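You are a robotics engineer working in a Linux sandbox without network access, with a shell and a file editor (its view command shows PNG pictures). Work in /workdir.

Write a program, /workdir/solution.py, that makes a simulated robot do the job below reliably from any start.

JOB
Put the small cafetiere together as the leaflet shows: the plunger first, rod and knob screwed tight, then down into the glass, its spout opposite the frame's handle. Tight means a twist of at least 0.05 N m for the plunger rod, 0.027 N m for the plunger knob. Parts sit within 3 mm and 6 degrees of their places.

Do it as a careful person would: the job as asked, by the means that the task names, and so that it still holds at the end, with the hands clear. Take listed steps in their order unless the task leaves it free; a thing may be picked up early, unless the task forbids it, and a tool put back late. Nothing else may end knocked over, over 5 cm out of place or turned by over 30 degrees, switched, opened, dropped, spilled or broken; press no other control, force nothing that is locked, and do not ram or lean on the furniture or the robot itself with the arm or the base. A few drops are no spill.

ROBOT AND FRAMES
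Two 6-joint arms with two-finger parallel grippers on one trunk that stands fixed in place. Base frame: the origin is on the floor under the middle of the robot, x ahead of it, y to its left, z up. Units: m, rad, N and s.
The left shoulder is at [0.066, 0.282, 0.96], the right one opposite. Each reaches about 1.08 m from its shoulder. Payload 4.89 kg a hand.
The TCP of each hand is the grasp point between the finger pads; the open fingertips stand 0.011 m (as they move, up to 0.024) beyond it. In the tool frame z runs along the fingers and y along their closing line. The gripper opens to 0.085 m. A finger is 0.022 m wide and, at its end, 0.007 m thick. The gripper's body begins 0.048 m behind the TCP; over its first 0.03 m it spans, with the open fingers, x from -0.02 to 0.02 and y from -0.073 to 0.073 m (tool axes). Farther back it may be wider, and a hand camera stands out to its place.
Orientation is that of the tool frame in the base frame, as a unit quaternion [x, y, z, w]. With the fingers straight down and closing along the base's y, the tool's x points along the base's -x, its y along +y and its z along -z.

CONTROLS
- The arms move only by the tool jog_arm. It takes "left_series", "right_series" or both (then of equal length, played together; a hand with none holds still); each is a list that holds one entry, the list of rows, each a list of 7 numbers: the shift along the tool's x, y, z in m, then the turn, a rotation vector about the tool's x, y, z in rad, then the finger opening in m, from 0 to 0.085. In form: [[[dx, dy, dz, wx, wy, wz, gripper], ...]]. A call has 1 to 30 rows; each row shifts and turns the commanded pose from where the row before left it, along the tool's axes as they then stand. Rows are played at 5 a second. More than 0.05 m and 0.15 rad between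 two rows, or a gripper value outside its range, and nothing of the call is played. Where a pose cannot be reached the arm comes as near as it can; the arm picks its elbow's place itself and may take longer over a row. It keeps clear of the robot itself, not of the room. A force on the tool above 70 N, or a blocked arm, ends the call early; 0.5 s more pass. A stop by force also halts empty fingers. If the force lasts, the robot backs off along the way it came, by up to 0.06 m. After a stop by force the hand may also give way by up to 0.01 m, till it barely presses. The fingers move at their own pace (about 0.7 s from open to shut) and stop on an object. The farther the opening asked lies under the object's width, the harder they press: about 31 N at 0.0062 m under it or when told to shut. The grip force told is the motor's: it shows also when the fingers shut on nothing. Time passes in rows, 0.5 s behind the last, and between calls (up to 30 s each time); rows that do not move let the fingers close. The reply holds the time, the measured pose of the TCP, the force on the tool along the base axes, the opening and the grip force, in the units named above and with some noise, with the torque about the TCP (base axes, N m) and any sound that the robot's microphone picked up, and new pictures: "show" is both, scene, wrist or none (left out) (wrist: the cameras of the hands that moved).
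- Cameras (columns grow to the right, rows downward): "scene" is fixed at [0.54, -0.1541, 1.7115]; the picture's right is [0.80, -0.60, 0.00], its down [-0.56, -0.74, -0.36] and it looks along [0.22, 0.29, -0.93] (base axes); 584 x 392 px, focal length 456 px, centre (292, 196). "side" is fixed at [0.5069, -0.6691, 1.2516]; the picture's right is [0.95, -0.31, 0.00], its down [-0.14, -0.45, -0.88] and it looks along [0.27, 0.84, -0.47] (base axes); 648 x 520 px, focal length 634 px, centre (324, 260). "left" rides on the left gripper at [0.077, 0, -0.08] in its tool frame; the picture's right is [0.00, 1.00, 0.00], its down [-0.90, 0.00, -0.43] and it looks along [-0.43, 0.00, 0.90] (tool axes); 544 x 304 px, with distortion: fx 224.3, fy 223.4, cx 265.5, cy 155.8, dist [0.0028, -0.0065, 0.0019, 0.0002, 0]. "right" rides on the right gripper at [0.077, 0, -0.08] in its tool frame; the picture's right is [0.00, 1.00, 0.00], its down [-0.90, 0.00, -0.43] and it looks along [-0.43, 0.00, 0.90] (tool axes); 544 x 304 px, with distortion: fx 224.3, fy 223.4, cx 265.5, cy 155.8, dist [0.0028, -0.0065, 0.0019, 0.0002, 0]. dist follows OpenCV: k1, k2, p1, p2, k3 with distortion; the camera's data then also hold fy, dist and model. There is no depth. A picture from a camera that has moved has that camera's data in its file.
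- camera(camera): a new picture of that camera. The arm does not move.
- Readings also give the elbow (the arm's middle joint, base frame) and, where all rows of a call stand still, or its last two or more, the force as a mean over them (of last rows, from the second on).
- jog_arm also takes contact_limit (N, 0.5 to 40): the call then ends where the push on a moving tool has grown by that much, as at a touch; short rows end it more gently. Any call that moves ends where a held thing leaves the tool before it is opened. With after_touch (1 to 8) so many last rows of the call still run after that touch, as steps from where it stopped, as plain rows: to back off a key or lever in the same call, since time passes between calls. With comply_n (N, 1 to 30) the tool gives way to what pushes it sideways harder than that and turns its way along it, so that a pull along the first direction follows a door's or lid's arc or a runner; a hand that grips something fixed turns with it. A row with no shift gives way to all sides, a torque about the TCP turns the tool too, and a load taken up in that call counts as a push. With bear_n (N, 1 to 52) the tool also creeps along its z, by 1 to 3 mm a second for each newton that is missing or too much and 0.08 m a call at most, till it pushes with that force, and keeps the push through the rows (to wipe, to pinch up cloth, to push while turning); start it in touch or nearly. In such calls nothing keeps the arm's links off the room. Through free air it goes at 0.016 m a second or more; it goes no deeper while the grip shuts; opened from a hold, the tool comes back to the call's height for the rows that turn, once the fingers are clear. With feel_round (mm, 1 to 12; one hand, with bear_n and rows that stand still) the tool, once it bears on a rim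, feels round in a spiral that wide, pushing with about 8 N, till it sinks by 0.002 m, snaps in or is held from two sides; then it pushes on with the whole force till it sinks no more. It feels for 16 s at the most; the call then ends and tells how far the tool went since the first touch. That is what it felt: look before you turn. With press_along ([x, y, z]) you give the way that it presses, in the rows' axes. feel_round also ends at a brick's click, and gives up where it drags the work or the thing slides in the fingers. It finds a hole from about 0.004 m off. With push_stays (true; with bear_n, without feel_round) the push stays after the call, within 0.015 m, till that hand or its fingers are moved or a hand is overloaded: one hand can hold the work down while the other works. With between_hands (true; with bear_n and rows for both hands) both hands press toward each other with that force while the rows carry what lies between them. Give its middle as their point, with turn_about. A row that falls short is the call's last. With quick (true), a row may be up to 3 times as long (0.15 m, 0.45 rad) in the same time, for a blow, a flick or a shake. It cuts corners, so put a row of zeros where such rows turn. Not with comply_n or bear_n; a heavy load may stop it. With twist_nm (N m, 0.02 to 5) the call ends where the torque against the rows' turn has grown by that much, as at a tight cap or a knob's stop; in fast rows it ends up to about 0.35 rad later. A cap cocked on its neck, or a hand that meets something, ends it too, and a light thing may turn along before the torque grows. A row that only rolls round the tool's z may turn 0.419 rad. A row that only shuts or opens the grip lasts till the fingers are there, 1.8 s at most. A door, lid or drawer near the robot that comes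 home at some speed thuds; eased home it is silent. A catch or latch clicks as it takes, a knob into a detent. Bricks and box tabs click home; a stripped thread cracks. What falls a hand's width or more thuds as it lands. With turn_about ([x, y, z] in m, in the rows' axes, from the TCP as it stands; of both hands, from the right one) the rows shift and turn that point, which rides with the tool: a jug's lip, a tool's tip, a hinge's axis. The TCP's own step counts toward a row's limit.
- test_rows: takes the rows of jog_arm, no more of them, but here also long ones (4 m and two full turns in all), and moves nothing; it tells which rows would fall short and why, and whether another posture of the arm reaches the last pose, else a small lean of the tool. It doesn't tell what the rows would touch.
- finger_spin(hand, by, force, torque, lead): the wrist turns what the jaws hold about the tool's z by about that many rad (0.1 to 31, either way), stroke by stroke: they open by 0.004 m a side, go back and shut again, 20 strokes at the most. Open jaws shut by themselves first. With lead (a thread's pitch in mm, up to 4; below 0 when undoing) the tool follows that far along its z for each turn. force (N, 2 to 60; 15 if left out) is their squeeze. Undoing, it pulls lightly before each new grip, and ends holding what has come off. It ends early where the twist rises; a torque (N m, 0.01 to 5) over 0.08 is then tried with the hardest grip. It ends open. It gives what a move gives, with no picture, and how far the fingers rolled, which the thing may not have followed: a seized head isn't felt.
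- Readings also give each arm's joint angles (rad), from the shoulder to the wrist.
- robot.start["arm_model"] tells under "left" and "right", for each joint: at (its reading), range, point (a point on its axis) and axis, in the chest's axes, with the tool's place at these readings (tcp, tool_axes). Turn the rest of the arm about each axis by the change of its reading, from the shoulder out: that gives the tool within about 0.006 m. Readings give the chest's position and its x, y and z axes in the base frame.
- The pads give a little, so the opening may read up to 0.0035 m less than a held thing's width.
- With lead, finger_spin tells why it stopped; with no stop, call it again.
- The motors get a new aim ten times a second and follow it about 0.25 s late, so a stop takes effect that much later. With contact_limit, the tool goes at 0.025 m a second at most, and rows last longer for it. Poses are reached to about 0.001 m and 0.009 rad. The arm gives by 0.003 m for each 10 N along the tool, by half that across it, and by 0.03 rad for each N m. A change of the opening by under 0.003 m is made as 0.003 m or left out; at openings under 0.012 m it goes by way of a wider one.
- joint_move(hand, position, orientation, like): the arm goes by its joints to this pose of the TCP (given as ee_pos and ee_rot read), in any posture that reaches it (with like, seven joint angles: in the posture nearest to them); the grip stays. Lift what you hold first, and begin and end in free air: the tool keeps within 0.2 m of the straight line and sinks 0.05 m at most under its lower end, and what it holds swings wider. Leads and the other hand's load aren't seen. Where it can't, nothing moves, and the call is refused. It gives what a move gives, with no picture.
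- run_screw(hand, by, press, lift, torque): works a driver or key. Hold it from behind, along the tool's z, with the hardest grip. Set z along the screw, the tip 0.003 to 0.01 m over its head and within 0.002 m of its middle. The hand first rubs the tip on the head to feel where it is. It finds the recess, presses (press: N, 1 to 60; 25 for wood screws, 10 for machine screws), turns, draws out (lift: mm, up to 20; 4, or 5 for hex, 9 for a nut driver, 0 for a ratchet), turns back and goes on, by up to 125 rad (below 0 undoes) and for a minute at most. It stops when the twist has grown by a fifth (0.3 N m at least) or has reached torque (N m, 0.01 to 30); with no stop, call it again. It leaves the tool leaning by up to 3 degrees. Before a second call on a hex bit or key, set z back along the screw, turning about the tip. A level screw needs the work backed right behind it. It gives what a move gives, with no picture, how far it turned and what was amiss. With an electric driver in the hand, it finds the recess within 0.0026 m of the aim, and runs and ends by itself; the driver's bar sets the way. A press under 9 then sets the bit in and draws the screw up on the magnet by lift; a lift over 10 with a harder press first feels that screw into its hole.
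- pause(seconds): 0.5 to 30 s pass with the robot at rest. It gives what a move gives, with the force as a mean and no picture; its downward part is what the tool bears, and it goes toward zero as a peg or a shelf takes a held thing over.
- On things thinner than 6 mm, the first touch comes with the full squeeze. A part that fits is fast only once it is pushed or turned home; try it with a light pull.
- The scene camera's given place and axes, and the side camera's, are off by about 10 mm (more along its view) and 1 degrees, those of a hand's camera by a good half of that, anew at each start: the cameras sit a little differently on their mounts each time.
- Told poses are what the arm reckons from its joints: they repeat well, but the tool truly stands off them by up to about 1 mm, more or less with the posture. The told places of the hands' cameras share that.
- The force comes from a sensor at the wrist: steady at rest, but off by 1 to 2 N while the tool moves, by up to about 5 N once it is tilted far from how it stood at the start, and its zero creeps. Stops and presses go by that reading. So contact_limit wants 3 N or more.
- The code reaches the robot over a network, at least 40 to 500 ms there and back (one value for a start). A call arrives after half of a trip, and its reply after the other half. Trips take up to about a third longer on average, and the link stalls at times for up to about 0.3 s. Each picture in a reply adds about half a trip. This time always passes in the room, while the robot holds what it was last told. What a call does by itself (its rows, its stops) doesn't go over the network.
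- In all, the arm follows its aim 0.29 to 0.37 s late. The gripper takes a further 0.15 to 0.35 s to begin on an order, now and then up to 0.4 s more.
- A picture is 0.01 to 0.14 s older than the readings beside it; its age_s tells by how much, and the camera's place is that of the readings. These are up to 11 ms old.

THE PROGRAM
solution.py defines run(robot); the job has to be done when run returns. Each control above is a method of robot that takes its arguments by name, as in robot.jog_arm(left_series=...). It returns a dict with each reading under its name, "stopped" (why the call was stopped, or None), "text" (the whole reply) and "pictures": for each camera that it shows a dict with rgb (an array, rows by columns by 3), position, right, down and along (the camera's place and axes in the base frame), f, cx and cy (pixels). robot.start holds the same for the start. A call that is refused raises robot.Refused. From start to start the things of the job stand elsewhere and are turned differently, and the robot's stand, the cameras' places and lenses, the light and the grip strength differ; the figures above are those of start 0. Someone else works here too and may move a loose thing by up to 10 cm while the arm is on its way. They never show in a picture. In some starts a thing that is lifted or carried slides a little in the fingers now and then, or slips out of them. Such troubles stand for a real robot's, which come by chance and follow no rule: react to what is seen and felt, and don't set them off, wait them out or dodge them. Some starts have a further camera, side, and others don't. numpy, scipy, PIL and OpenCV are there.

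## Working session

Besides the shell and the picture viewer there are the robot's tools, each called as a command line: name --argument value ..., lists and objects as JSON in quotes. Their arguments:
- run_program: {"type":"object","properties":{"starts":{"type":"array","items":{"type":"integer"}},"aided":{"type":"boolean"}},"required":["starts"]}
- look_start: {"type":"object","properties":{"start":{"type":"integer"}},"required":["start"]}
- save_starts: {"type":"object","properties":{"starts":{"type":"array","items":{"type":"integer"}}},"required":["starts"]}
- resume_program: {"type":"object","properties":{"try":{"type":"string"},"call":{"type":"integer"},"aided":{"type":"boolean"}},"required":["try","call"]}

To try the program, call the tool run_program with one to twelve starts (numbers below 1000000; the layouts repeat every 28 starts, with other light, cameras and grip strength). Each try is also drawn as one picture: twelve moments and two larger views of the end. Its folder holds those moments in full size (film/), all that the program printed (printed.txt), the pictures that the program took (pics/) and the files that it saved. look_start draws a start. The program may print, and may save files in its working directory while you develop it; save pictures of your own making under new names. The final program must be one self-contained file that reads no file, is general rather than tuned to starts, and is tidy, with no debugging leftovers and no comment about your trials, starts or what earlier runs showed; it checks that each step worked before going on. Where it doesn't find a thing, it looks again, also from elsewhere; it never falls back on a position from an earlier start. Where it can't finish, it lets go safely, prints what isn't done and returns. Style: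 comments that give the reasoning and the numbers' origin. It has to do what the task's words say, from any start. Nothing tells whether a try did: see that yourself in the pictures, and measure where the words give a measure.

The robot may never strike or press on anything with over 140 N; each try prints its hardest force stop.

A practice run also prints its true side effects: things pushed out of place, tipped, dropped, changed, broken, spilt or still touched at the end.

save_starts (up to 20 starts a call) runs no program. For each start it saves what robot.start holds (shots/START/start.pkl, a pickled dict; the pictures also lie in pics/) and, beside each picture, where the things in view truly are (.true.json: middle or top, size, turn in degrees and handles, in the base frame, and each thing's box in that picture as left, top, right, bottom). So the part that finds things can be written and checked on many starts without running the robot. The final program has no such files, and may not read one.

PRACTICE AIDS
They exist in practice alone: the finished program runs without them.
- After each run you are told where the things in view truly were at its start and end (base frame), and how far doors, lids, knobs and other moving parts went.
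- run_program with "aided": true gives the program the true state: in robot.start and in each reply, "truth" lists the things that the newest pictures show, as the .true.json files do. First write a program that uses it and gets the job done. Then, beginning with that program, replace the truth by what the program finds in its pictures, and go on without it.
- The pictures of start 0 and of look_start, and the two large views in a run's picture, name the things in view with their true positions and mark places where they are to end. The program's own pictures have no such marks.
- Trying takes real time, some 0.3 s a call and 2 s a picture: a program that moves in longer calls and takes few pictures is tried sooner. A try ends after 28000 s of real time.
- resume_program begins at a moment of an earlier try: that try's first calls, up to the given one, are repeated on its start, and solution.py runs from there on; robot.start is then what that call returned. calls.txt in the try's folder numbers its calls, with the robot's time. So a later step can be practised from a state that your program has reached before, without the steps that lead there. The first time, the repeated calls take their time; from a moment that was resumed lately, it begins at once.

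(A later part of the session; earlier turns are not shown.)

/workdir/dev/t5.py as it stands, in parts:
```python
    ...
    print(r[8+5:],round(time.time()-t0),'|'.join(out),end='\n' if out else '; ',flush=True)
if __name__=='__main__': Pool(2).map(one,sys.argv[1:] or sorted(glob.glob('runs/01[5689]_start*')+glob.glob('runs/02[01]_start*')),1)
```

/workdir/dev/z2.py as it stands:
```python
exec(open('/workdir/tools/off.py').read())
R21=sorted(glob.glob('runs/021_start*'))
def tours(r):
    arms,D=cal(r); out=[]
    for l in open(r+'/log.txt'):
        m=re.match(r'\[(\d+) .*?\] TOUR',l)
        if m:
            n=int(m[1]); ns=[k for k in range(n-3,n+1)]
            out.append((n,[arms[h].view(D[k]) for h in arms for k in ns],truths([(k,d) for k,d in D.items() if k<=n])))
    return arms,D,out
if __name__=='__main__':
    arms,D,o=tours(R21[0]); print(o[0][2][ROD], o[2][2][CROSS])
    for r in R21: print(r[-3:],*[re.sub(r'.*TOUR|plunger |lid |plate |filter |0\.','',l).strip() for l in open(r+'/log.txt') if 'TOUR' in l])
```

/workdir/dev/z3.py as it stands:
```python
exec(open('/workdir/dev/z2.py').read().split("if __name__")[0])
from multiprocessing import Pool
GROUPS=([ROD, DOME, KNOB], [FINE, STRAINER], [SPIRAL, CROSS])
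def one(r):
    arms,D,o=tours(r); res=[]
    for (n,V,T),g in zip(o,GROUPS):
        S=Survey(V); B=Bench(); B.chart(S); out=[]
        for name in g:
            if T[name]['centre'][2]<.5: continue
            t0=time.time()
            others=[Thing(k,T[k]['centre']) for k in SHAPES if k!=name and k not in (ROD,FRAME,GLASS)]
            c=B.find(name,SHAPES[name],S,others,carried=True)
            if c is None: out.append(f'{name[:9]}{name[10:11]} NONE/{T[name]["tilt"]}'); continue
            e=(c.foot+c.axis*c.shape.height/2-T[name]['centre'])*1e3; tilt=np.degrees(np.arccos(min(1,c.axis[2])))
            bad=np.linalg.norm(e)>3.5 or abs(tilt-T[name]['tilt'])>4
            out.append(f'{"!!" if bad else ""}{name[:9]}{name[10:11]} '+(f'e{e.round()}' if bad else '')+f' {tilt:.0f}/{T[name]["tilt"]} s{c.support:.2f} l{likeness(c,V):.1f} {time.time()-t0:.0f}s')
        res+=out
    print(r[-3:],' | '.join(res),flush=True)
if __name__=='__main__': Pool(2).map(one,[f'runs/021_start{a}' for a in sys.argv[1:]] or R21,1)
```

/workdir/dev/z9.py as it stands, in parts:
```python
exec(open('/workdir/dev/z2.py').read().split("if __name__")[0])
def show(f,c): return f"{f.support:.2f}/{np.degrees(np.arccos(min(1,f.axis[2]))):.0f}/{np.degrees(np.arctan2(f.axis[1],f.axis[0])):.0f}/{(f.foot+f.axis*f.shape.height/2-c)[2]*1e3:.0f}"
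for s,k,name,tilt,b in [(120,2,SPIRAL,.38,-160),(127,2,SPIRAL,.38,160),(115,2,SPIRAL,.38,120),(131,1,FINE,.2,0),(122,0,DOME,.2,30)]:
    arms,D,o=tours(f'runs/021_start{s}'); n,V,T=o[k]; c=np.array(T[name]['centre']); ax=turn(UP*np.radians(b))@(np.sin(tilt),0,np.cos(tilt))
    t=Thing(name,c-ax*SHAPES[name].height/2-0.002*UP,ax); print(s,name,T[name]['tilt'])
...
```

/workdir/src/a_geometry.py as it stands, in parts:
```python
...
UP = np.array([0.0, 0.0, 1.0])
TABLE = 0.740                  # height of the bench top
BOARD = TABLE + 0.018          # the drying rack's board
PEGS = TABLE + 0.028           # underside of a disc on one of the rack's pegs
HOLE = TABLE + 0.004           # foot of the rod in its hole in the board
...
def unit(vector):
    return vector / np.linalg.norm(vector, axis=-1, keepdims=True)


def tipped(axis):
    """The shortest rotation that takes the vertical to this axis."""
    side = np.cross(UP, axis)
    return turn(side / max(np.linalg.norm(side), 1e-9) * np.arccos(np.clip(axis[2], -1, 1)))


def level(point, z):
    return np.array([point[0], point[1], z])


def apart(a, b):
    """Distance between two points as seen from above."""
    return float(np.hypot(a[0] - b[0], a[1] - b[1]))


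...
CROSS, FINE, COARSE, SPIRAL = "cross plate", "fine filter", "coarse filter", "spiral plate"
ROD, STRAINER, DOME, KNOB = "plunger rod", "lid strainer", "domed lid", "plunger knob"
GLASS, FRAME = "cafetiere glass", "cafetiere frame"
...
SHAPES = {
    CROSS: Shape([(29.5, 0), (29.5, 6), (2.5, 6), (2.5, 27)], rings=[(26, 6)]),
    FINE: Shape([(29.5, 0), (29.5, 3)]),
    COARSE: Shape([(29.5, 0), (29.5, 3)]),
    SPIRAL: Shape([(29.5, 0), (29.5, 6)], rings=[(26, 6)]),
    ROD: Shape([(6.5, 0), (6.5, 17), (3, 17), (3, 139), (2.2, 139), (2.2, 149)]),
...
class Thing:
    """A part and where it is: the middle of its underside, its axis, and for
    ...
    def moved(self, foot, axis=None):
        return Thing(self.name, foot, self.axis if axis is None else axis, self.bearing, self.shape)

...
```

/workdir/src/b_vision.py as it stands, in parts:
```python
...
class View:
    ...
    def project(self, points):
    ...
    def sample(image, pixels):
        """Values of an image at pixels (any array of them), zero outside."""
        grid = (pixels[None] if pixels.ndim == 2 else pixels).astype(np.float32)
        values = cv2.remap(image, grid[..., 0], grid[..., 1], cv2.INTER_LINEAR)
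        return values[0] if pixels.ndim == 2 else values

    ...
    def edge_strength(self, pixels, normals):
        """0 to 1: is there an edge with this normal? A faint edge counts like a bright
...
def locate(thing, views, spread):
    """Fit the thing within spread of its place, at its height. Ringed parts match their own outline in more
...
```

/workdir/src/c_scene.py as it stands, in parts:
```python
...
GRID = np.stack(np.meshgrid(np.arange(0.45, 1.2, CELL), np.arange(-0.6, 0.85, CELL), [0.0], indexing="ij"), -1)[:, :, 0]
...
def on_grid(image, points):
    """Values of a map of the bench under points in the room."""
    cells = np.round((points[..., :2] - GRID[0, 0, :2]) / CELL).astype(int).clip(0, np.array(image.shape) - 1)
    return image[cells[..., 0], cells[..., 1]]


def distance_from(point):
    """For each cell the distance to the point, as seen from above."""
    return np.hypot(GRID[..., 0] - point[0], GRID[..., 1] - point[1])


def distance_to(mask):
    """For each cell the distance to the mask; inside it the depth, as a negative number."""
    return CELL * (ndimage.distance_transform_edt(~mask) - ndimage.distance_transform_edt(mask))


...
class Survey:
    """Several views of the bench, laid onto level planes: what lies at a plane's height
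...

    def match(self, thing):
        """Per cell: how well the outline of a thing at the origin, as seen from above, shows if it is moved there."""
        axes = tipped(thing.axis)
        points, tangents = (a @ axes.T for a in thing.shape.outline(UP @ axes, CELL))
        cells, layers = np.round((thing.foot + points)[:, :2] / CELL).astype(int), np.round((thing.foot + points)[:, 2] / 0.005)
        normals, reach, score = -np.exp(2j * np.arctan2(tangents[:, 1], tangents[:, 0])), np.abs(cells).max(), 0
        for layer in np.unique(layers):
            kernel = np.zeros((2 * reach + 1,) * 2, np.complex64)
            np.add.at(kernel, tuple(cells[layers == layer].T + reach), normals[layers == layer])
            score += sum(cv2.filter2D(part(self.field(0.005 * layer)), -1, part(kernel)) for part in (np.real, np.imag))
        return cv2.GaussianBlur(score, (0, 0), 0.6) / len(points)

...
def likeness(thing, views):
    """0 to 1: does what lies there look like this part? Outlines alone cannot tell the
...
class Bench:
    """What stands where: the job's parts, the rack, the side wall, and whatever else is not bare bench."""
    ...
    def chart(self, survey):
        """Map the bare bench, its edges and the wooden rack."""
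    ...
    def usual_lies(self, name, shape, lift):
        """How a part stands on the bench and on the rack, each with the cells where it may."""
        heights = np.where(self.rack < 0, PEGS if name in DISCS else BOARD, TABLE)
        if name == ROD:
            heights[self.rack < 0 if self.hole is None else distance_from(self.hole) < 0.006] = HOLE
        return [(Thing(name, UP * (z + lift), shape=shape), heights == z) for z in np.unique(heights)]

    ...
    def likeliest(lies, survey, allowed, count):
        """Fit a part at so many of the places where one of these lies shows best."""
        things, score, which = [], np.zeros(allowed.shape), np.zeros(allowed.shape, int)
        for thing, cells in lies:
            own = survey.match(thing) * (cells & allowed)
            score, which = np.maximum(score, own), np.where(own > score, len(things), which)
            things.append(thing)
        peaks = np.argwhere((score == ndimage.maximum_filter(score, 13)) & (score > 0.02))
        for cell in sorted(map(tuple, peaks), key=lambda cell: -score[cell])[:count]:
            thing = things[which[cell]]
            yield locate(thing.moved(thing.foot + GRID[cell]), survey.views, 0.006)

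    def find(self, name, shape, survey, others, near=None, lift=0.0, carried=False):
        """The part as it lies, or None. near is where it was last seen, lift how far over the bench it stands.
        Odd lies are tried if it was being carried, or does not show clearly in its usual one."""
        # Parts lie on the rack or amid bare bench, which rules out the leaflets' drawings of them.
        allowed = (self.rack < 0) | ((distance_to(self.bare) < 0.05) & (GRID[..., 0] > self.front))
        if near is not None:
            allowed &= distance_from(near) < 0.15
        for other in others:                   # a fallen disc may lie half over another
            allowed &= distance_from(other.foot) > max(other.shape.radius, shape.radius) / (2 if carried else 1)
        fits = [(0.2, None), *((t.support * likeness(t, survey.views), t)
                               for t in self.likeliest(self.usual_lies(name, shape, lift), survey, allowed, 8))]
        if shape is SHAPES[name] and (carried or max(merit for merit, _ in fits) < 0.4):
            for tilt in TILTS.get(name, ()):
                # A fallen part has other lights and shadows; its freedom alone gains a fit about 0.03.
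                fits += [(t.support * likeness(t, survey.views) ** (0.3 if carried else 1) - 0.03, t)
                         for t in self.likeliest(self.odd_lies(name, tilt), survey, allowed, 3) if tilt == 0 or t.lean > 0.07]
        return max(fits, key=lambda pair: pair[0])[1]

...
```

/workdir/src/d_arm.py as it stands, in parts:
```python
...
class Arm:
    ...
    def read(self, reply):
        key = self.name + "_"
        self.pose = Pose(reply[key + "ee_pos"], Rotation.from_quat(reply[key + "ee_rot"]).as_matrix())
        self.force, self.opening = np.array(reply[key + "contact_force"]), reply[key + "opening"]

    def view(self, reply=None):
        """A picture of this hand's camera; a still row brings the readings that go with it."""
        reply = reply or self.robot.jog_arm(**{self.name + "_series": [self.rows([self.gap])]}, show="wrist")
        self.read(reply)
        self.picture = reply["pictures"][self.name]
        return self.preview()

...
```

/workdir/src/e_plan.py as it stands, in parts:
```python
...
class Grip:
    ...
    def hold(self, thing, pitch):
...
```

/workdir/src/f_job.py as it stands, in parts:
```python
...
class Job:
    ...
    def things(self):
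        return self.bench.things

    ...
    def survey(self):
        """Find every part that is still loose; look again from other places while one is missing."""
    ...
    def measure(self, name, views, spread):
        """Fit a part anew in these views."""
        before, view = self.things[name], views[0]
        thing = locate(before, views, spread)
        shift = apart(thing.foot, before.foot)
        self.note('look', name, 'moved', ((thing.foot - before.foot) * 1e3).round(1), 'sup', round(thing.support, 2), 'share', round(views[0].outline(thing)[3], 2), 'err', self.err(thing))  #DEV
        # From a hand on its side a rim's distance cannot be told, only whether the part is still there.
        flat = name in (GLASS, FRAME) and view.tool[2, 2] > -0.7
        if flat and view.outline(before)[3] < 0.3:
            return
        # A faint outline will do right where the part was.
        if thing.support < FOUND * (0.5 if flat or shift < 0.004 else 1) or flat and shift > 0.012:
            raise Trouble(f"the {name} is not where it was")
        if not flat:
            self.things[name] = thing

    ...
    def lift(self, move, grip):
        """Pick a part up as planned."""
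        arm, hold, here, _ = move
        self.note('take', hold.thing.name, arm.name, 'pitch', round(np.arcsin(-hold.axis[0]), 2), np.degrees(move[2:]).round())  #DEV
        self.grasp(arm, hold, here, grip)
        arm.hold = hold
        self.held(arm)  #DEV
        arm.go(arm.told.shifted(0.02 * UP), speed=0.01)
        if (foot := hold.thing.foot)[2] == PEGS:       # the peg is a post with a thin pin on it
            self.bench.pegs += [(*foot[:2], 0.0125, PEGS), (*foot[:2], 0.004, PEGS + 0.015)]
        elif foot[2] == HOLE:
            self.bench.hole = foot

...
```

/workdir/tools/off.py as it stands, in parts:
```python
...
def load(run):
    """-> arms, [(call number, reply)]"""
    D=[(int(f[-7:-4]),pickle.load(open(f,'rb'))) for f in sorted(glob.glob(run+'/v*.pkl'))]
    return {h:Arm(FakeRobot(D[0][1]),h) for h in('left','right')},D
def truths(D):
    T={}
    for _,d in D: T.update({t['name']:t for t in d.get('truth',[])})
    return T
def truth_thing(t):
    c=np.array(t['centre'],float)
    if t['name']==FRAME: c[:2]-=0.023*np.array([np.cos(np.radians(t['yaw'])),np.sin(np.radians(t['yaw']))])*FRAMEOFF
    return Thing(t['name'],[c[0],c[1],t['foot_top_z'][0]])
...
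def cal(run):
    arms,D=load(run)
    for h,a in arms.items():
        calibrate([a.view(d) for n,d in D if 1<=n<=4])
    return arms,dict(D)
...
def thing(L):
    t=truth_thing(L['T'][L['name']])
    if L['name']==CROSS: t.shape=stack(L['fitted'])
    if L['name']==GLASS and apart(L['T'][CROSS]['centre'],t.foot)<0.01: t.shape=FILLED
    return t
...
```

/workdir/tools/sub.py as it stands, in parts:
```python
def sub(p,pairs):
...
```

View /workdir/view/a.png

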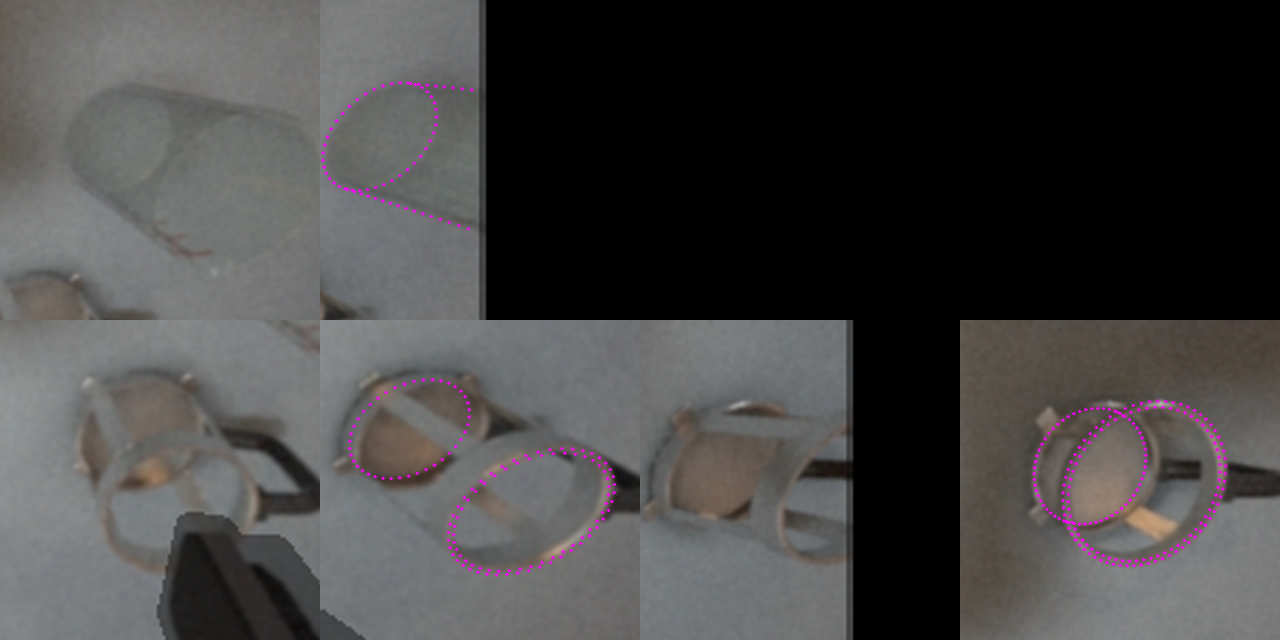

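```bash
cd /workdir; cat > dev/z12.py <<'E'
exec(open('/workdir/tools/off.py').read())
from multiprocessing import Pool
G=cv2.GaussianBlur
def noise(r):
    arms,D=load(r); return r,[round(a.view(D[1][1]).noise,2) for a in arms.values()]
def one(a):
    r,sig=a
    cv2.GaussianBlur=lambda im,k,s:G(im,k,sig if im.ndim==3 else s)
    arms,D=cal(r); V=[arms[h].view(D[n]) for h in arms for n in (1,2,3,4)]; T=truths([(n,D[n]) for n in range(5)]); S=Survey(V); B=Bench(); B.chart(S); out=[]
    base=(B.rack < 0) | ((distance_to(B.bare) < 0.05) & (GRID[..., 0] > B.front))
    for n in SHAPES: base&=distance_from(truth_thing(T[n]).foot)>.036
    for n in (GLASS,FRAME,ROD,STRAINER,DOME,SPIRAL):
        t=locate(truth_thing(T[n]),V,.004)
        false=list(B.likeliest(B.usual_lies(n,SHAPES[n],0),S,base,5))
        out.append(f"{n.split()[-1][:5]} {t.support:.2f}*{likeness(t,V):.1f} e{apart(t.foot,truth_thing(T[n]).foot)*1e3:.1f} f{max(f.support for f in false):.2f}/{max(f.support*likeness(f,V) for f in false):.2f}")
    return f"{r[-3:]} {sig} n{V[0].noise:.2f},{V[4].noise:.2f} "+' | '.join(out)
if __name__=='__main__':
    N=Pool(2).map(noise,sorted(glob.glob('runs/01[89]_start*')+glob.glob('runs/02[01]_start*')))
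    print(np.sort(np.array([n for _,n in N]).ravel()))
    N.sort(key=lambda a:-a[1][0])
    for l in Pool(2).map(one,[(r,s) for r,_ in N[:3]+N[20:22] for s in (.6,.9,1.2)],1): print(l)
E
OMP_NUM_THREADS=1 python dev/z12.py
```

```text
[0.67 0.68 0.7  0.71 0.71 0.74 0.78 0.81 0.82 0.83 0.83 0.86 0.87 0.87 0.89 0.89 0.89 0.9  0.91 0.91 0.91 0.93 0.94 0.95 0.97 0.97 0.97 0.97 0.97 0.98 0.98 0.98 1.   1.01 1.02 1.02 1.03 1.05 1.05
 1.06 1.07 1.07 1.08 1.09 1.1  1.13 1.15 1.15 1.16 1.16 1.17 1.17 1.17 1.17 1.2  1.22 1.22 1.24 1.25 1.26 1.28 1.29 1.31 1.32 1.35 1.37 1.41 1.43 1.44 1.47 1.49 1.5  1.5  1.52 1.53 1.53 1.54 1.54
 1.55 1.56 1.56 1.56 1.62 1.64 1.65 1.65 1.66 1.66 1.69 1.71 1.71 1.74]
t88 0.6 n1.56,1.56 glass 0.35*1.0 e0.3 f0.24/0.16 | frame 0.38*1.0 e0.6 f0.11/0.01 | rod 0.37*1.0 e0.8 f0.12/0.12 | strai 0.40*1.0 e0.4 f0.19/0.12 | lid 0.45*1.0 e0.7 f0.19/0.18 | plate 0.42*1.0 e0.9 f0.18/0.14
t88 0.9 n1.18,1.24 glass 0.36*1.0 e0.4 f0.24/0.16 | frame 0.36*1.0 e0.6 f0.11/0.03 | rod 0.35*1.0 e0.8 f0.14/0.14 | strai 0.37*1.0 e0.4 f0.19/0.09 | lid 0.44*1.0 e0.6 f0.21/0.18 | plate 0.39*1.0 e0.7 f0.18/0.15
t88 1.2 n0.93,1.03 glass 0.36*1.0 e0.5 f0.23/0.15 | frame 0.32*1.0 e0.6 f0.10/0.03 | rod 0.34*1.0 e0.9 f0.13/0.13 | strai 0.33*1.0 e0.5 f0.19/0.09 | lid 0.40*1.0 e0.6 f0.21/0.18 | plate 0.35*1.0 e0.5 f0.17/0.15
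118 0.6 n1.55,0.83 glass 0.25*0.7 e1.7 f0.16/0.15 | frame 0.24*1.0 e2.5 f0.13/0.11 | rod 0.37*1.0 e0.2 f0.18/0.18 | strai 0.33*1.0 e2.4 f0.16/0.15 | lid 0.57*1.0 e0.5 f0.25/0.14 | plate 0.46*1.0 e0.5 f0.22/0.18
118 0.9 n1.17,0.73 glass 0.28*0.7 e1.4 f0.15/0.15 | frame 0.24*1.0 e2.6 f0.10/0.10 | rod 0.33*1.0 e0.2 f0.15/0.15 | strai 0.31*1.0 e2.4 f0.15/0.14 | lid 0.53*1.0 e0.4 f0.22/0.15 | plate 0.43*1.0 e0.5 f0.20/0.17
118 1.2 n0.93,0.69 glass 0.30*0.6 e1.0 f0.14/0.14 | frame 0.23*1.0 e2.7 f0.10/0.10 | rod 0.30*1.0 e0.2 f0.13/0.12 | strai 0.30*1.0 e2.7 f0.11/0.11 | lid 0.48*1.0 e0.4 f0.22/0.08 | plate 0.39*1.0 e0.3 f0.20/0.15
t59 0.6 n1.54,1.64 glass 0.32*1.0 e0.7 f0.15/0.13 | frame 0.36*1.0 e0.4 f0.11/0.10 | rod 0.40*1.0 e0.3 f0.13/0.13 | strai 0.33*1.0 e0.2 f0.18/0.09 | lid 0.46*1.0 e0.7 f0.20/0.15 | plate 0.50*1.0 e0.5 f0.21/0.19
t59 0.9 n1.18,1.30 glass 0.34*1.0 e0.7 f0.14/0.14 | frame 0.34*1.0 e0.3 f0.11/0.11 | rod 0.40*1.0 e0.4 f0.12/0.12 | strai 0.30*1.0 e0.3 f0.18/0.07 | lid 0.43*1.0 e0.7 f0.20/0.16 | plate 0.47*1.0 e0.4 f0.18/0.15
t59 1.2 n0.95,1.10 glass 0.34*1.0 e0.9 f0.13/0.13 | frame 0.31*1.0 e0.3 f0.12/0.11 | rod 0.39*1.0 e0.3 f0.13/0.13 | strai 0.27*1.0 e0.3 f0.16/0.07 | lid 0.40*1.0 e0.6 f0.20/0.14 | plate 0.42*1.0 e0.1 f0.17/0.11
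t89 0.6 n1.02,1.66 glass 0.33*1.0 e0.8 f0.17/0.17 | frame 0.44*1.0 e0.5 f0.15/0.10 | rod 0.40*1.0 e0.1 f0.22/0.06 | strai 0.52*1.0 e0.2 f0.17/0.10 | lid 0.19*1.0 e0.4 f0.21/0.13 | plate 0.54*1.0 e0.4 f0.22/0.17
t89 0.9 n0.88,1.40 glass 0.30*1.0 e1.0 f0.17/0.16 | frame 0.40*1.0 e0.5 f0.15/0.10 | rod 0.36*1.0 e0.1 f0.21/0.06 | strai 0.45*1.0 e0.3 f0.20/0.10 | lid 0.16*1.0 e0.3 f0.21/0.11 | plate 0.48*1.0 e0.3 f0.21/0.18
t89 1.2 n0.80,1.26 glass 0.28*1.0 e1.6 f0.17/0.17 | frame 0.35*1.0 e0.5 f0.14/0.10 | rod 0.35*1.0 e0.1 f0.27/0.07 | strai 0.39*1.0 e0.4 f0.19/0.10 | lid 0.14*1.0 e0.3 f0.22/0.13 | plate 0.42*1.0 e0.2 f0.21/0.17
t79 0.6 n1.01,1.47 glass 0.36*1.0 e0.8 f0.18/0.15 | frame 0.26*1.0 e0.6 f0.13/0.06 | rod 0.40*1.0 e0.5 f0.19/0.19 | strai 0.49*1.0 e1.2 f0.18/0.05 | lid 0.51*1.0 e0.8 f0.19/0.18 | plate 0.51*1.0 e1.8 f0.20/0.18
t79 0.9 n0.82,1.15 glass 0.37*1.0 e0.9 f0.18/0.15 | frame 0.24*1.0 e0.4 f0.12/0.06 | rod 0.39*1.0 e0.5 f0.19/0.19 | strai 0.48*1.0 e1.3 f0.19/0.05 | lid 0.50*1.0 e0.9 f0.20/0.18 | plate 0.49*1.0 e1.8 f0.18/0.16
t79 1.2 n0.70,0.95 glass 0.36*1.0 e1.1 f0.18/0.16 | frame 0.22*1.0 e0.4 f0.12/0.05 | rod 0.38*1.0 e0.5 f0.18/0.18 | strai 0.45*1.0 e1.2 f0.18/0.05 | lid 0.47*1.0 e1.0 f0.16/0.12 | plate 0.44*1.0 e1.8 f0.17/0.14
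```

```bash
cd /workdir; cat > dev/z13.py <<'E'
exec(open('/workdir/tools/off.py').read())
from multiprocessing import Pool
def one(r):
    arms,D=cal(r); V=[arms[h].view(D[n]) for h in arms for n in (1,2,3,4)]; T=truths([(n,D[n]) for n in range(5)]); S=Survey(V); B=Bench(); B.chart(S); out=[]
    db=distance_to(B.bare); base=(B.rack < 0) | ((db < 0.05) & (GRID[..., 0] > B.front))
    for n in SHAPES: base&=distance_from(truth_thing(T[n]).foot)>.036
    for n,al in ((GLASS,base),(GLASS,base&(db<.015)&(B.rack>0)),(FRAME,base)):
        t=locate(truth_thing(T[n]),V,.004); false=list(B.likeliest(B.usual_lies(n,SHAPES[n],0),S,al,6))
        out+=[t.support*likeness(t,V),max(f.support*likeness(f,V) for f in false)]
    return out+[on_grid(db,truth_thing(T[GLASS]).foot),on_grid(B.rack,truth_thing(T[GLASS]).foot),on_grid(B.rack,truth_thing(T[FRAME]).foot)]
if __name__=='__main__':
    A=np.array(Pool(2).map(one,sorted(glob.glob('runs/01[89]_start*')+glob.glob('runs/02[01]_start*'))))
    np.set_printoptions(precision=3); print(np.percentile(A,[0,5,50,95,100],axis=0))
E
OMP_NUM_THREADS=1 python dev/z13.py; cat runs/019_*/log.txt runs/020_*/log.txt | python -c "
import sys,re,numpy as np,collections
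R=collections.defaultdict(list)
for l in sys.stdin:
    m=re.search(r'look (.*) moved \[(.*?)\] sup ([\d.]+) share ([\d.]+)',l)
    if m and float(m[4])>.3: R[m[1]].append((float(m[3]),np.hypot(*map(float,m[2].split()[:2]))))
for k,v in R.items(): v=np.array(v); print(k,len(v),np.percentile(v[:,0],[0,2,10,50]).round(2),np.percentile(v[:,1],[50,90,98]).round(1),'bigshift',v[v[:,1]>3.5].round(2).tolist()[:8])
"
```

```text
[[ 0.175  0.04   0.175  0.029  0.234  0.01  -0.098  0.072  0.073]
 [ 0.25   0.076  0.25   0.041  0.271  0.03  -0.089  0.075  0.104]
 [ 0.323  0.153  0.323  0.07   0.369  0.102 -0.03   0.357  0.211]
 [ 0.431  0.193  0.431  0.115  0.441  0.142 -0.026  0.464  0.396]
 [ 0.438  0.247  0.438  0.117  0.473  0.148 -0.016  0.492  0.407]]
cross plate 761 [0.01 0.34 0.4  0.5 ] [0.6 1.5 2.8] bigshift [[0.5, 3.8], [0.49, 3.69], [0.45, 4.24], [0.53, 4.24], [0.56, 3.85], [0.42, 6.17]]
fine filter 48 [0.35 0.35 0.41 0.58] [0.6 1.1 1.4] bigshift []
coarse filter 46 [0.48 0.52 0.59 0.76] [0.5 1.1 1.3] bigshift []
spiral plate 46 [0.38 0.42 0.5  0.61] [0.4 1.  1.3] bigshift []
plunger rod 56 [0.37 0.37 0.41 0.48] [0.6 3.1 8.9] bigshift [[0.49, 9.01], [0.44, 10.19], [0.48, 7.74], [0.41, 7.65], [0.46, 4.62]]
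lid strainer 48 [0.04 0.32 0.37 0.49] [0.8 1.9 2.8] bigshift []
domed lid 52 [0.02 0.08 0.23 0.57] [0.7 2.2 5.8] bigshift [[0.23, 5.82], [0.21, 6.32], [0.52, 5.61]]
plunger knob 40 [0.25 0.31 0.41 0.56] [0.6 1.2 1.7] bigshift []
cafetiere glass 200 [0.19 0.23 0.32 0.42] [0.6 1.7 2.8] bigshift [[0.32, 6.5]]
cafetiere frame 66 [0.32 0.33 0.38 0.46] [0.9 2.7 3.7] bigshift [[0.38, 9.08], [0.36, 3.83]]
```

```bash
cd /workdir; cat > /tmp/p7.py <<'E'
exec(open('/workdir/tools/sub.py').read())
sub('/workdir/src/c_scene.py',[
("        if near is not None:\n            allowed &= distance_from(near) < 0.15\n",
 "        least = 0.2                            # clutter gets a merit of up to 0.19, bare bench of up to 0.12\n"
 "        if shape is SHAPES[GLASS]:             # it is faint, but the bench shows through it\n"
 "            allowed, least = (distance_to(self.bare) < 0.015) & (self.rack > 0), 0.15\n"
 "        if near is not None:\n            allowed &= distance_from(near) < 0.15\n"),
("fits = [(0.2, None),","fits = [(least, None),"),
])
sub('/workdir/src/f_job.py',[
("FOUND * (0.5 if flat or shift < 0.004 else 1) or","FOUND * (0.5 if flat else np.clip(shift / 0.012, 0.5, 1)) or"),
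])
E
python /tmp/p7.py
python - <<'E'
s=open('/workdir/dev/z3.py').read()
s=s.replace("S=Survey(V); B=Bench(); B.chart(S); out=[]","S=Survey(V); B=Bench(); B.chart(S); out=[]; B.hole=np.array(truths([(k,d) for k,d in D.items() if k<=4])[ROD]['centre'])")
s=s.replace("if T[name]['centre'][2]<.5: continue","if T[name]['centre'][2]<.5 or name in (STRAINER,KNOB) or name==CROSS and T[name]['tilt']<3: continue")
open('/workdir/dev/z3.py','w').write(s)
E
OMP_NUM_THREADS=1 timeout 570 python dev/z3.py
```

```text
115 plunger rd NONE/92 | domed lid  0/0 s0.52 l1.0 14s | fine filtr  23/23 s0.71 l0.9 11s | spiral plt  26/26 s0.46 l0.3 11s
114 plunger rd NONE/100 | domed lid  0/0 s0.62 l1.0 13s | fine filtr  7/4 s0.65 l1.0 11s | spiral plt  0/0 s0.60 l1.0 11s | cross plae NONE/143
118 plunger rd NONE/0 | domed lid  0/0 s0.52 l1.0 14s | fine filtr  20/18 s0.53 l1.0 12s | spiral plt  0/0 s0.42 l1.0 12s
119 plunger rd NONE/0 | !!domed lid e[-6.  1. 19.] 16/165 s0.53 l1.0 14s | fine filtr  22/22 s0.60 l1.0 12s | spiral plt  23/22 s0.59 l1.0 12s
120 plunger rd  0/0 s0.49 l1.0 2s | domed lid  0/0 s0.53 l1.0 14s | fine filtr  20/19 s0.63 l1.0 12s | spiral plt  20/20 s0.55 l1.0 11s
122 plunger rd NONE/0 | domed lid  19/19 s0.47 l1.0 14s | fine filtr  23/23 s0.63 l1.0 11s | spiral plt  0/0 s0.50 l1.0 10s
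123 !!plunger rd e[  3.  -5. -13.] 0/0 s0.28 l1.0 2s | domed lid  0/0 s0.57 l1.0 12s | fine filtr  9/7 s0.62 l1.0 10s | spiral plt  0/0 s0.39 l1.0 11s
124 plunger rd  0/0 s0.40 l1.0 2s | domed lid  0/0 s0.58 l1.0 12s | fine filtr  21/20 s0.52 l0.9 10s | spiral plt NONE/31
127 plunger rd NONE/0 | !!domed lid e[ 2. 12. 16.] 38/141 s0.30 l1.0 11s | fine filtr  21/23 s0.53 l1.0 11s | spiral plt  23/23 s0.29 l1.0 10s
131 plunger rd NONE/0 | domed lid  0/0 s0.55 l1.0 12s | fine filtr  8/7 s0.60 l1.0 11s | spiral plt  33/32 s0.41 l0.9 11s
```

```bash
cd /workdir; cat > dev/z14.py <<'E'
exec(open('/workdir/dev/z2.py').read().split("if __name__")[0])
from multiprocessing import Pool
def posts(S,z0,z1):
    total=seen=0
    for v in S.views:
        low,high=(v.project(GRID+UP*z) for z in (z0,z1)); n=(unit(high-low+1e-9)[...,::-1]*(1,-1)).astype(np.float32)
        for t in np.linspace(0,1,7):
            p=low+t*(high-low); f=v.sample(v.free,p); total=total+f*v.edge_strength(p,n)[0]; seen=seen+f
    return cv2.GaussianBlur(total/np.maximum(seen,14),(0,0),1)
def rank(sc,c):
    peaks=np.argwhere((sc == ndimage.maximum_filter(sc, 13)) & (sc > 0.02)); peaks=sorted(map(tuple,peaks),key=lambda c:-sc[c])
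    return [(i,round(apart(GRID[p],c)*1e3),round(float(sc[p]),2)) for i,p in enumerate(peaks) if apart(GRID[p],c)<0.015],round(float(sc[peaks[1]]),2)
def one(s):
    arms,D,o=tours(f'runs/021_start{s}'); n,V,T=o[0]; S=Survey(V); B=Bench(); B.chart(S); c=np.array(T[ROD]['centre']); h=np.array(truths([(k,d) for k,d in D.items() if k<=4])[ROD]['centre'])
    allowed = (B.rack < 0) | ((distance_to(B.bare) < 0.05) & (GRID[..., 0] > B.front))
    t0=time.time(); p=posts(S,TABLE+.04,TABLE+.135); t0=time.time()-t0
    print(s,'from hole',round(apart(h,c)*1e3),rank(S.match(Thing(ROD,UP*BOARD))*allowed,c),rank(p*allowed,c),round(t0,1),[round(locate(Thing(ROD,level(c,z)),V,.003).support,2) for z in (BOARD,HOLE,TABLE)],flush=True)
if __name__=='__main__': Pool(2).map(one,[118,119,120,122,123,124,127,131])
E
OMP_NUM_THREADS=1 python dev/z14.py
```

```text
119 from hole 33 ([(39, 1, 0.07)], 0.12) ([(0, 2, 0.61)], 0.44) 0.7 [0.46, 0.4, 0.37]
118 from hole 36 ([(118, 13, 0.04)], 0.14) ([(1, 2, 0.49)], 0.49) 0.8 [0.36, 0.31, 0.27]
120 from hole 30 ([(5, 1, 0.11)], 0.14) ([(1, 3, 0.47)], 0.47) 0.7 [0.49, 0.44, 0.37]
122 from hole 16 ([(43, 7, 0.07)], 0.16) ([(1, 3, 0.49)], 0.49) 0.7 [0.39, 0.35, 0.31]
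124 from hole 37 ([(7, 4, 0.11)], 0.18) ([(0, 2, 0.64)], 0.48) 0.7 [0.4, 0.36, 0.32]
123 from hole 13 ([(20, 1, 0.08)], 0.15) ([(0, 3, 0.55)], 0.42) 0.8 [0.47, 0.41, 0.36]
131 from hole 24 ([(10, 3, 0.1)], 0.14) ([(0, 6, 0.6)], 0.45) 0.8 [0.46, 0.43, 0.38]
127 from hole 45 ([(23, 6, 0.08)], 0.14) ([(1, 2, 0.48)], 0.48) 0.8 [0.36, 0.33, 0.31]
```

```bash
cd /workdir; cat > /tmp/p8.py <<'E'
exec(open('/workdir/tools/sub.py').read())
sub('/workdir/src/c_scene.py',[
("    def match(self, thing):\n",
'''    @functools.cached_property
    def posts(self):
        """Per cell: how well a thin upright line shows there, between 0.04 and 0.135 over the bench."""
        total = seen = 0
        for view in self.views:
            low, high = (view.project(GRID + UP * (TABLE + z)) for z in (0.04, 0.135))
            normals = unit(high - low + 1e-9)[..., ::-1] * (1, -1)
            for pixels in np.linspace(low, high, 7):
                free = view.sample(view.free, pixels)
                total, seen = total + free * view.edge_strength(pixels, normals)[0], seen + free
        return cv2.GaussianBlur(total / np.maximum(seen, 14), (0, 0), 1)

    def match(self, thing):
'''),
("        axes = tipped(thing.axis)\n        points, tangents = (a @ axes.T","        if thing.name == ROD and not thing.toppled:        # from above it is little more than a dot\n            return self.posts\n        axes = tipped(thing.axis)\n        points, tangents = (a @ axes.T"),
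("            thing = things[which[cell]]\n            yield locate(thing.moved(thing.foot + GRID[cell]), survey.views, 0.006)\n",
 "            thing = things[which[cell]]\n            yield locate(thing.moved(thing.foot + GRID[cell]), survey.views, 0.006)\n"),
])
E
python /tmp/p8.py; cat > dev/z15.py <<'E'
exec(open('/workdir/dev/z2.py').read().split("if __name__")[0])
from multiprocessing import Pool
def one(r):
    arms,D=cal(r); T0=truths([(k,d) for k,d in D.items() if k<=4]); sets=[([arms[h].view(D[n]) for h in arms for n in (1,2,3,4)],T0,None)]
    if '021' in r: o=tours(r)[2][0]; sets.append((o[1],o[2],np.array(T0[ROD]['centre'])))
    for V,T,hole in sets:
        S=Survey(V); B=Bench(); B.chart(S); B.hole=hole
        others=[truth_thing(T[k]) for k in (FINE,COARSE,FRAME,KNOB,STRAINER,CROSS,SPIRAL)]
        c=B.find(ROD,SHAPES[ROD],S,others,carried=hole is not None)
        e=None if c is None else (c.foot+UP*.0745-T[ROD]['centre'])*1e3
        if c is None or np.linalg.norm(e)>2.5 or c.support<.3: print(r[5:],hole is not None,T[ROD]['tilt'],e,c and round(c.support,2),flush=True)
if __name__=='__main__': Pool(2).map(one,sorted(glob.glob('runs/01[5689]_start*')+glob.glob('runs/02[01]_start*')))
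E
OMP_NUM_THREADS=1 python dev/z15.py
```

```text
019_start72 False 0 [0.31 0.55 0.5 ] 0.28
021_start114 True 100 None None
021_start115 True 92 None None
```

```bash
cd /workdir; cat > /tmp/p9.py <<'E'
exec(open('/workdir/tools/sub.py').read())
sub('/workdir/src/f_job.py',[
("        if (foot := hold.thing.foot)[2] == PEGS:       # the peg is a post with a thin pin on it\n","        foot = hold.thing.foot\n        if np.isclose(foot[2], PEGS):          # the peg is a post with a thin pin on it\n"),
("        elif foot[2] == HOLE:","        elif np.isclose(foot[2], HOLE):"),
])
E
python /tmp/p9.py; python tools/build.py dev; OMP_NUM_THREADS=1 python dev/u8.py; tail -n 5 /tmp/u8/log.txt | cut -c1-300; OMP_NUM_THREADS=1 timeout 500 python dev/mock.py 0 1 13 24 20 5 21 17
```

```text
dev 1843 lines
-1.5393478273860035
-1.5495266092254427
False
[17 t5 w24]     jog_arm {'show': 'wrist'} l n8 p[0.6996, 0.1497, 1.0003] F[0.4, 0.2, 0.2] Tz0.01 op0.0603 q7 0.206 r n8 p[0.7001, -0.2506, 1.0] F[0.4, 0.8, 0.5] Tz0.0 op0.0603 q7 0.056  
[18 t7 w24]     jog_arm {'show': 'wrist'} l n7 p[0.8497, 0.1502, 1.0] F[-0.1, -0.1, -0.2] Tz-0.01 op0.0203 q7 0.169 r n7 p[0.8495, -0.2502, 0.9998] F[-0.4, 0.8, -0.2] Tz0.01 op0.0203 q7 0.045  
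[19 t10 w24]     jog_arm {'show': 'wrist'} l n8 p[0.8498, 0.3502, 0.9996] F[0.5, -0.5, 0.1] Tz0.0 op0.0403 q7 -0.08 r n8 p[0.81, -0.0204, 1.0003] F[0.6, 1.1, 0.3] Tz0.0 op0.0403 q7 0.332  
[19 t10 w56] survey [] coarse fit[0.8 0.  0. ]0.67 cafetieref[-2.7  0.6  0. ]0.31 plunger ko[-1.4  0.6  0. ]0.60 lid straie[-0.8  0.9  0. ]0.39 cross plae[-0.5  0.2  0. ]0.45 spiral plt[0.4 0.  0. ]0.57 plunger rd[ 0.4 -0.1  0. ]0.47 domed lid[ 0.9 -0.3  0. ]0.62 cafetiereg[-1.5  0.   0. ]0.35 fine 
[19 t10 w56]    bearings glass 359.7 true 358.0 [-1.5  0.   0. ] frame 91.5 true 92.0 [-2.4  0.8  0. ]
0 t652 n300 p66 cpu9 SHIFT(cross plate 0.08) cropl:l-0 finfi:r-0 coafi:r-0 spipl:l-0 pluro:r0.18 lidst:r0.55 domli:r0.55 plukn:l-0 cropl:l-0.3 <nospout> cafgl:l0.95
1 t645 n297 p66 cpu11 SHIFT(cross plate 0.24) cropl:r-0.75 finfi:r-0 coafi:r0.2 spipl:r-0 pluro:r0.18 lidst:r0.55 domli:r0.55 plukn:r-0.75 cropl:l-0.3 cafgl:l0.8 <frame 0.0 0.02> <frame 0.1 0.003>
13 t689 n316 p70 cpu11 SHIFT(cross plate 0.18) cropl:l-0.55 finfi:r-0 coafi:r-0 spipl:l-0 pluro:r0.35 lidst:l0.55 domli:l-0.95 plukn:l-0 cropl:l-0 cafgl:l0.8 cafgl:l0.95 <nospout>
24 t659 n300 p66 cpu10 SHIFT(cross plate 0.16) cropl:l-0 finfi:r0.2 coafi:r0.2 spipl:r0.2 pluro:r0.55 lidst:l0.55 domli:l0.55 plukn:l-0 cropl:l-0.75 <glass 0.4 0.02> <nospout> cafgl:r0.95
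20 t652 n302 p67 cpu9 finfi:r-0 coafi:r-0 spipl:r-0 pluro:r-0 lidst:l0.55 domli:r0.55 plukn:l-0.3 cropl:l-0 cafgl:l0.8 <nospout> cafgl:l0.95 <nospout>
5 t647 n299 p66 cpu10 SHIFT(cross plate 0.19) cropl:l-0.3 finfi:r-0 coafi:r-0 spipl:r-0 pluro:r0.18 lidst:r0.55 domli:r0.55 plukn:l-0 cropl:l-0.3 cafgl:l-0.8 <frame 0.0 0.02> <frame 0.0 0.003>
21 t628 n286 p63 cpu9 finfi:r-0.2 coafi:r-0.2 spipl:l-0 pluro:r0.35 lidst:l0.55 domli:r0.55 plukn:l-0 cropl:l-0.3 cafgl:l0.8
17 t641 n297 p66 cpu9 SHIFT(cross plate 0.43) cropl:r-0.3 finfi:r-0 coafi:r-0 spipl:r-0 pluro:r0.18 lidst:l0.55 domli:r0.55 plukn:r-0 cropl:l-0 cafgl:l0.8Exception ignored in: <_io.FileIO name='/workdir/solution.py' mode='rb' closefd=True>
Traceback (most recent call last):
  File "/workdir/dev/u8.py", line 4, in <module>
    exec(open('/workdir/solution.py').read()); warnings.simplefilter('ignore',ResourceWarning)
ResourceWarning: unclosed file <_io.TextIOWrapper name='/workdir/solution.py' mode='r' encoding='UTF-8'>
```

```bash
cd /workdir; rm -rf /tmp/src_022; cp -r src /tmp/src_022; df -h /workdir | tail -1
```

```text
/dev/vda        252G  5.8G   76G   8% /
```

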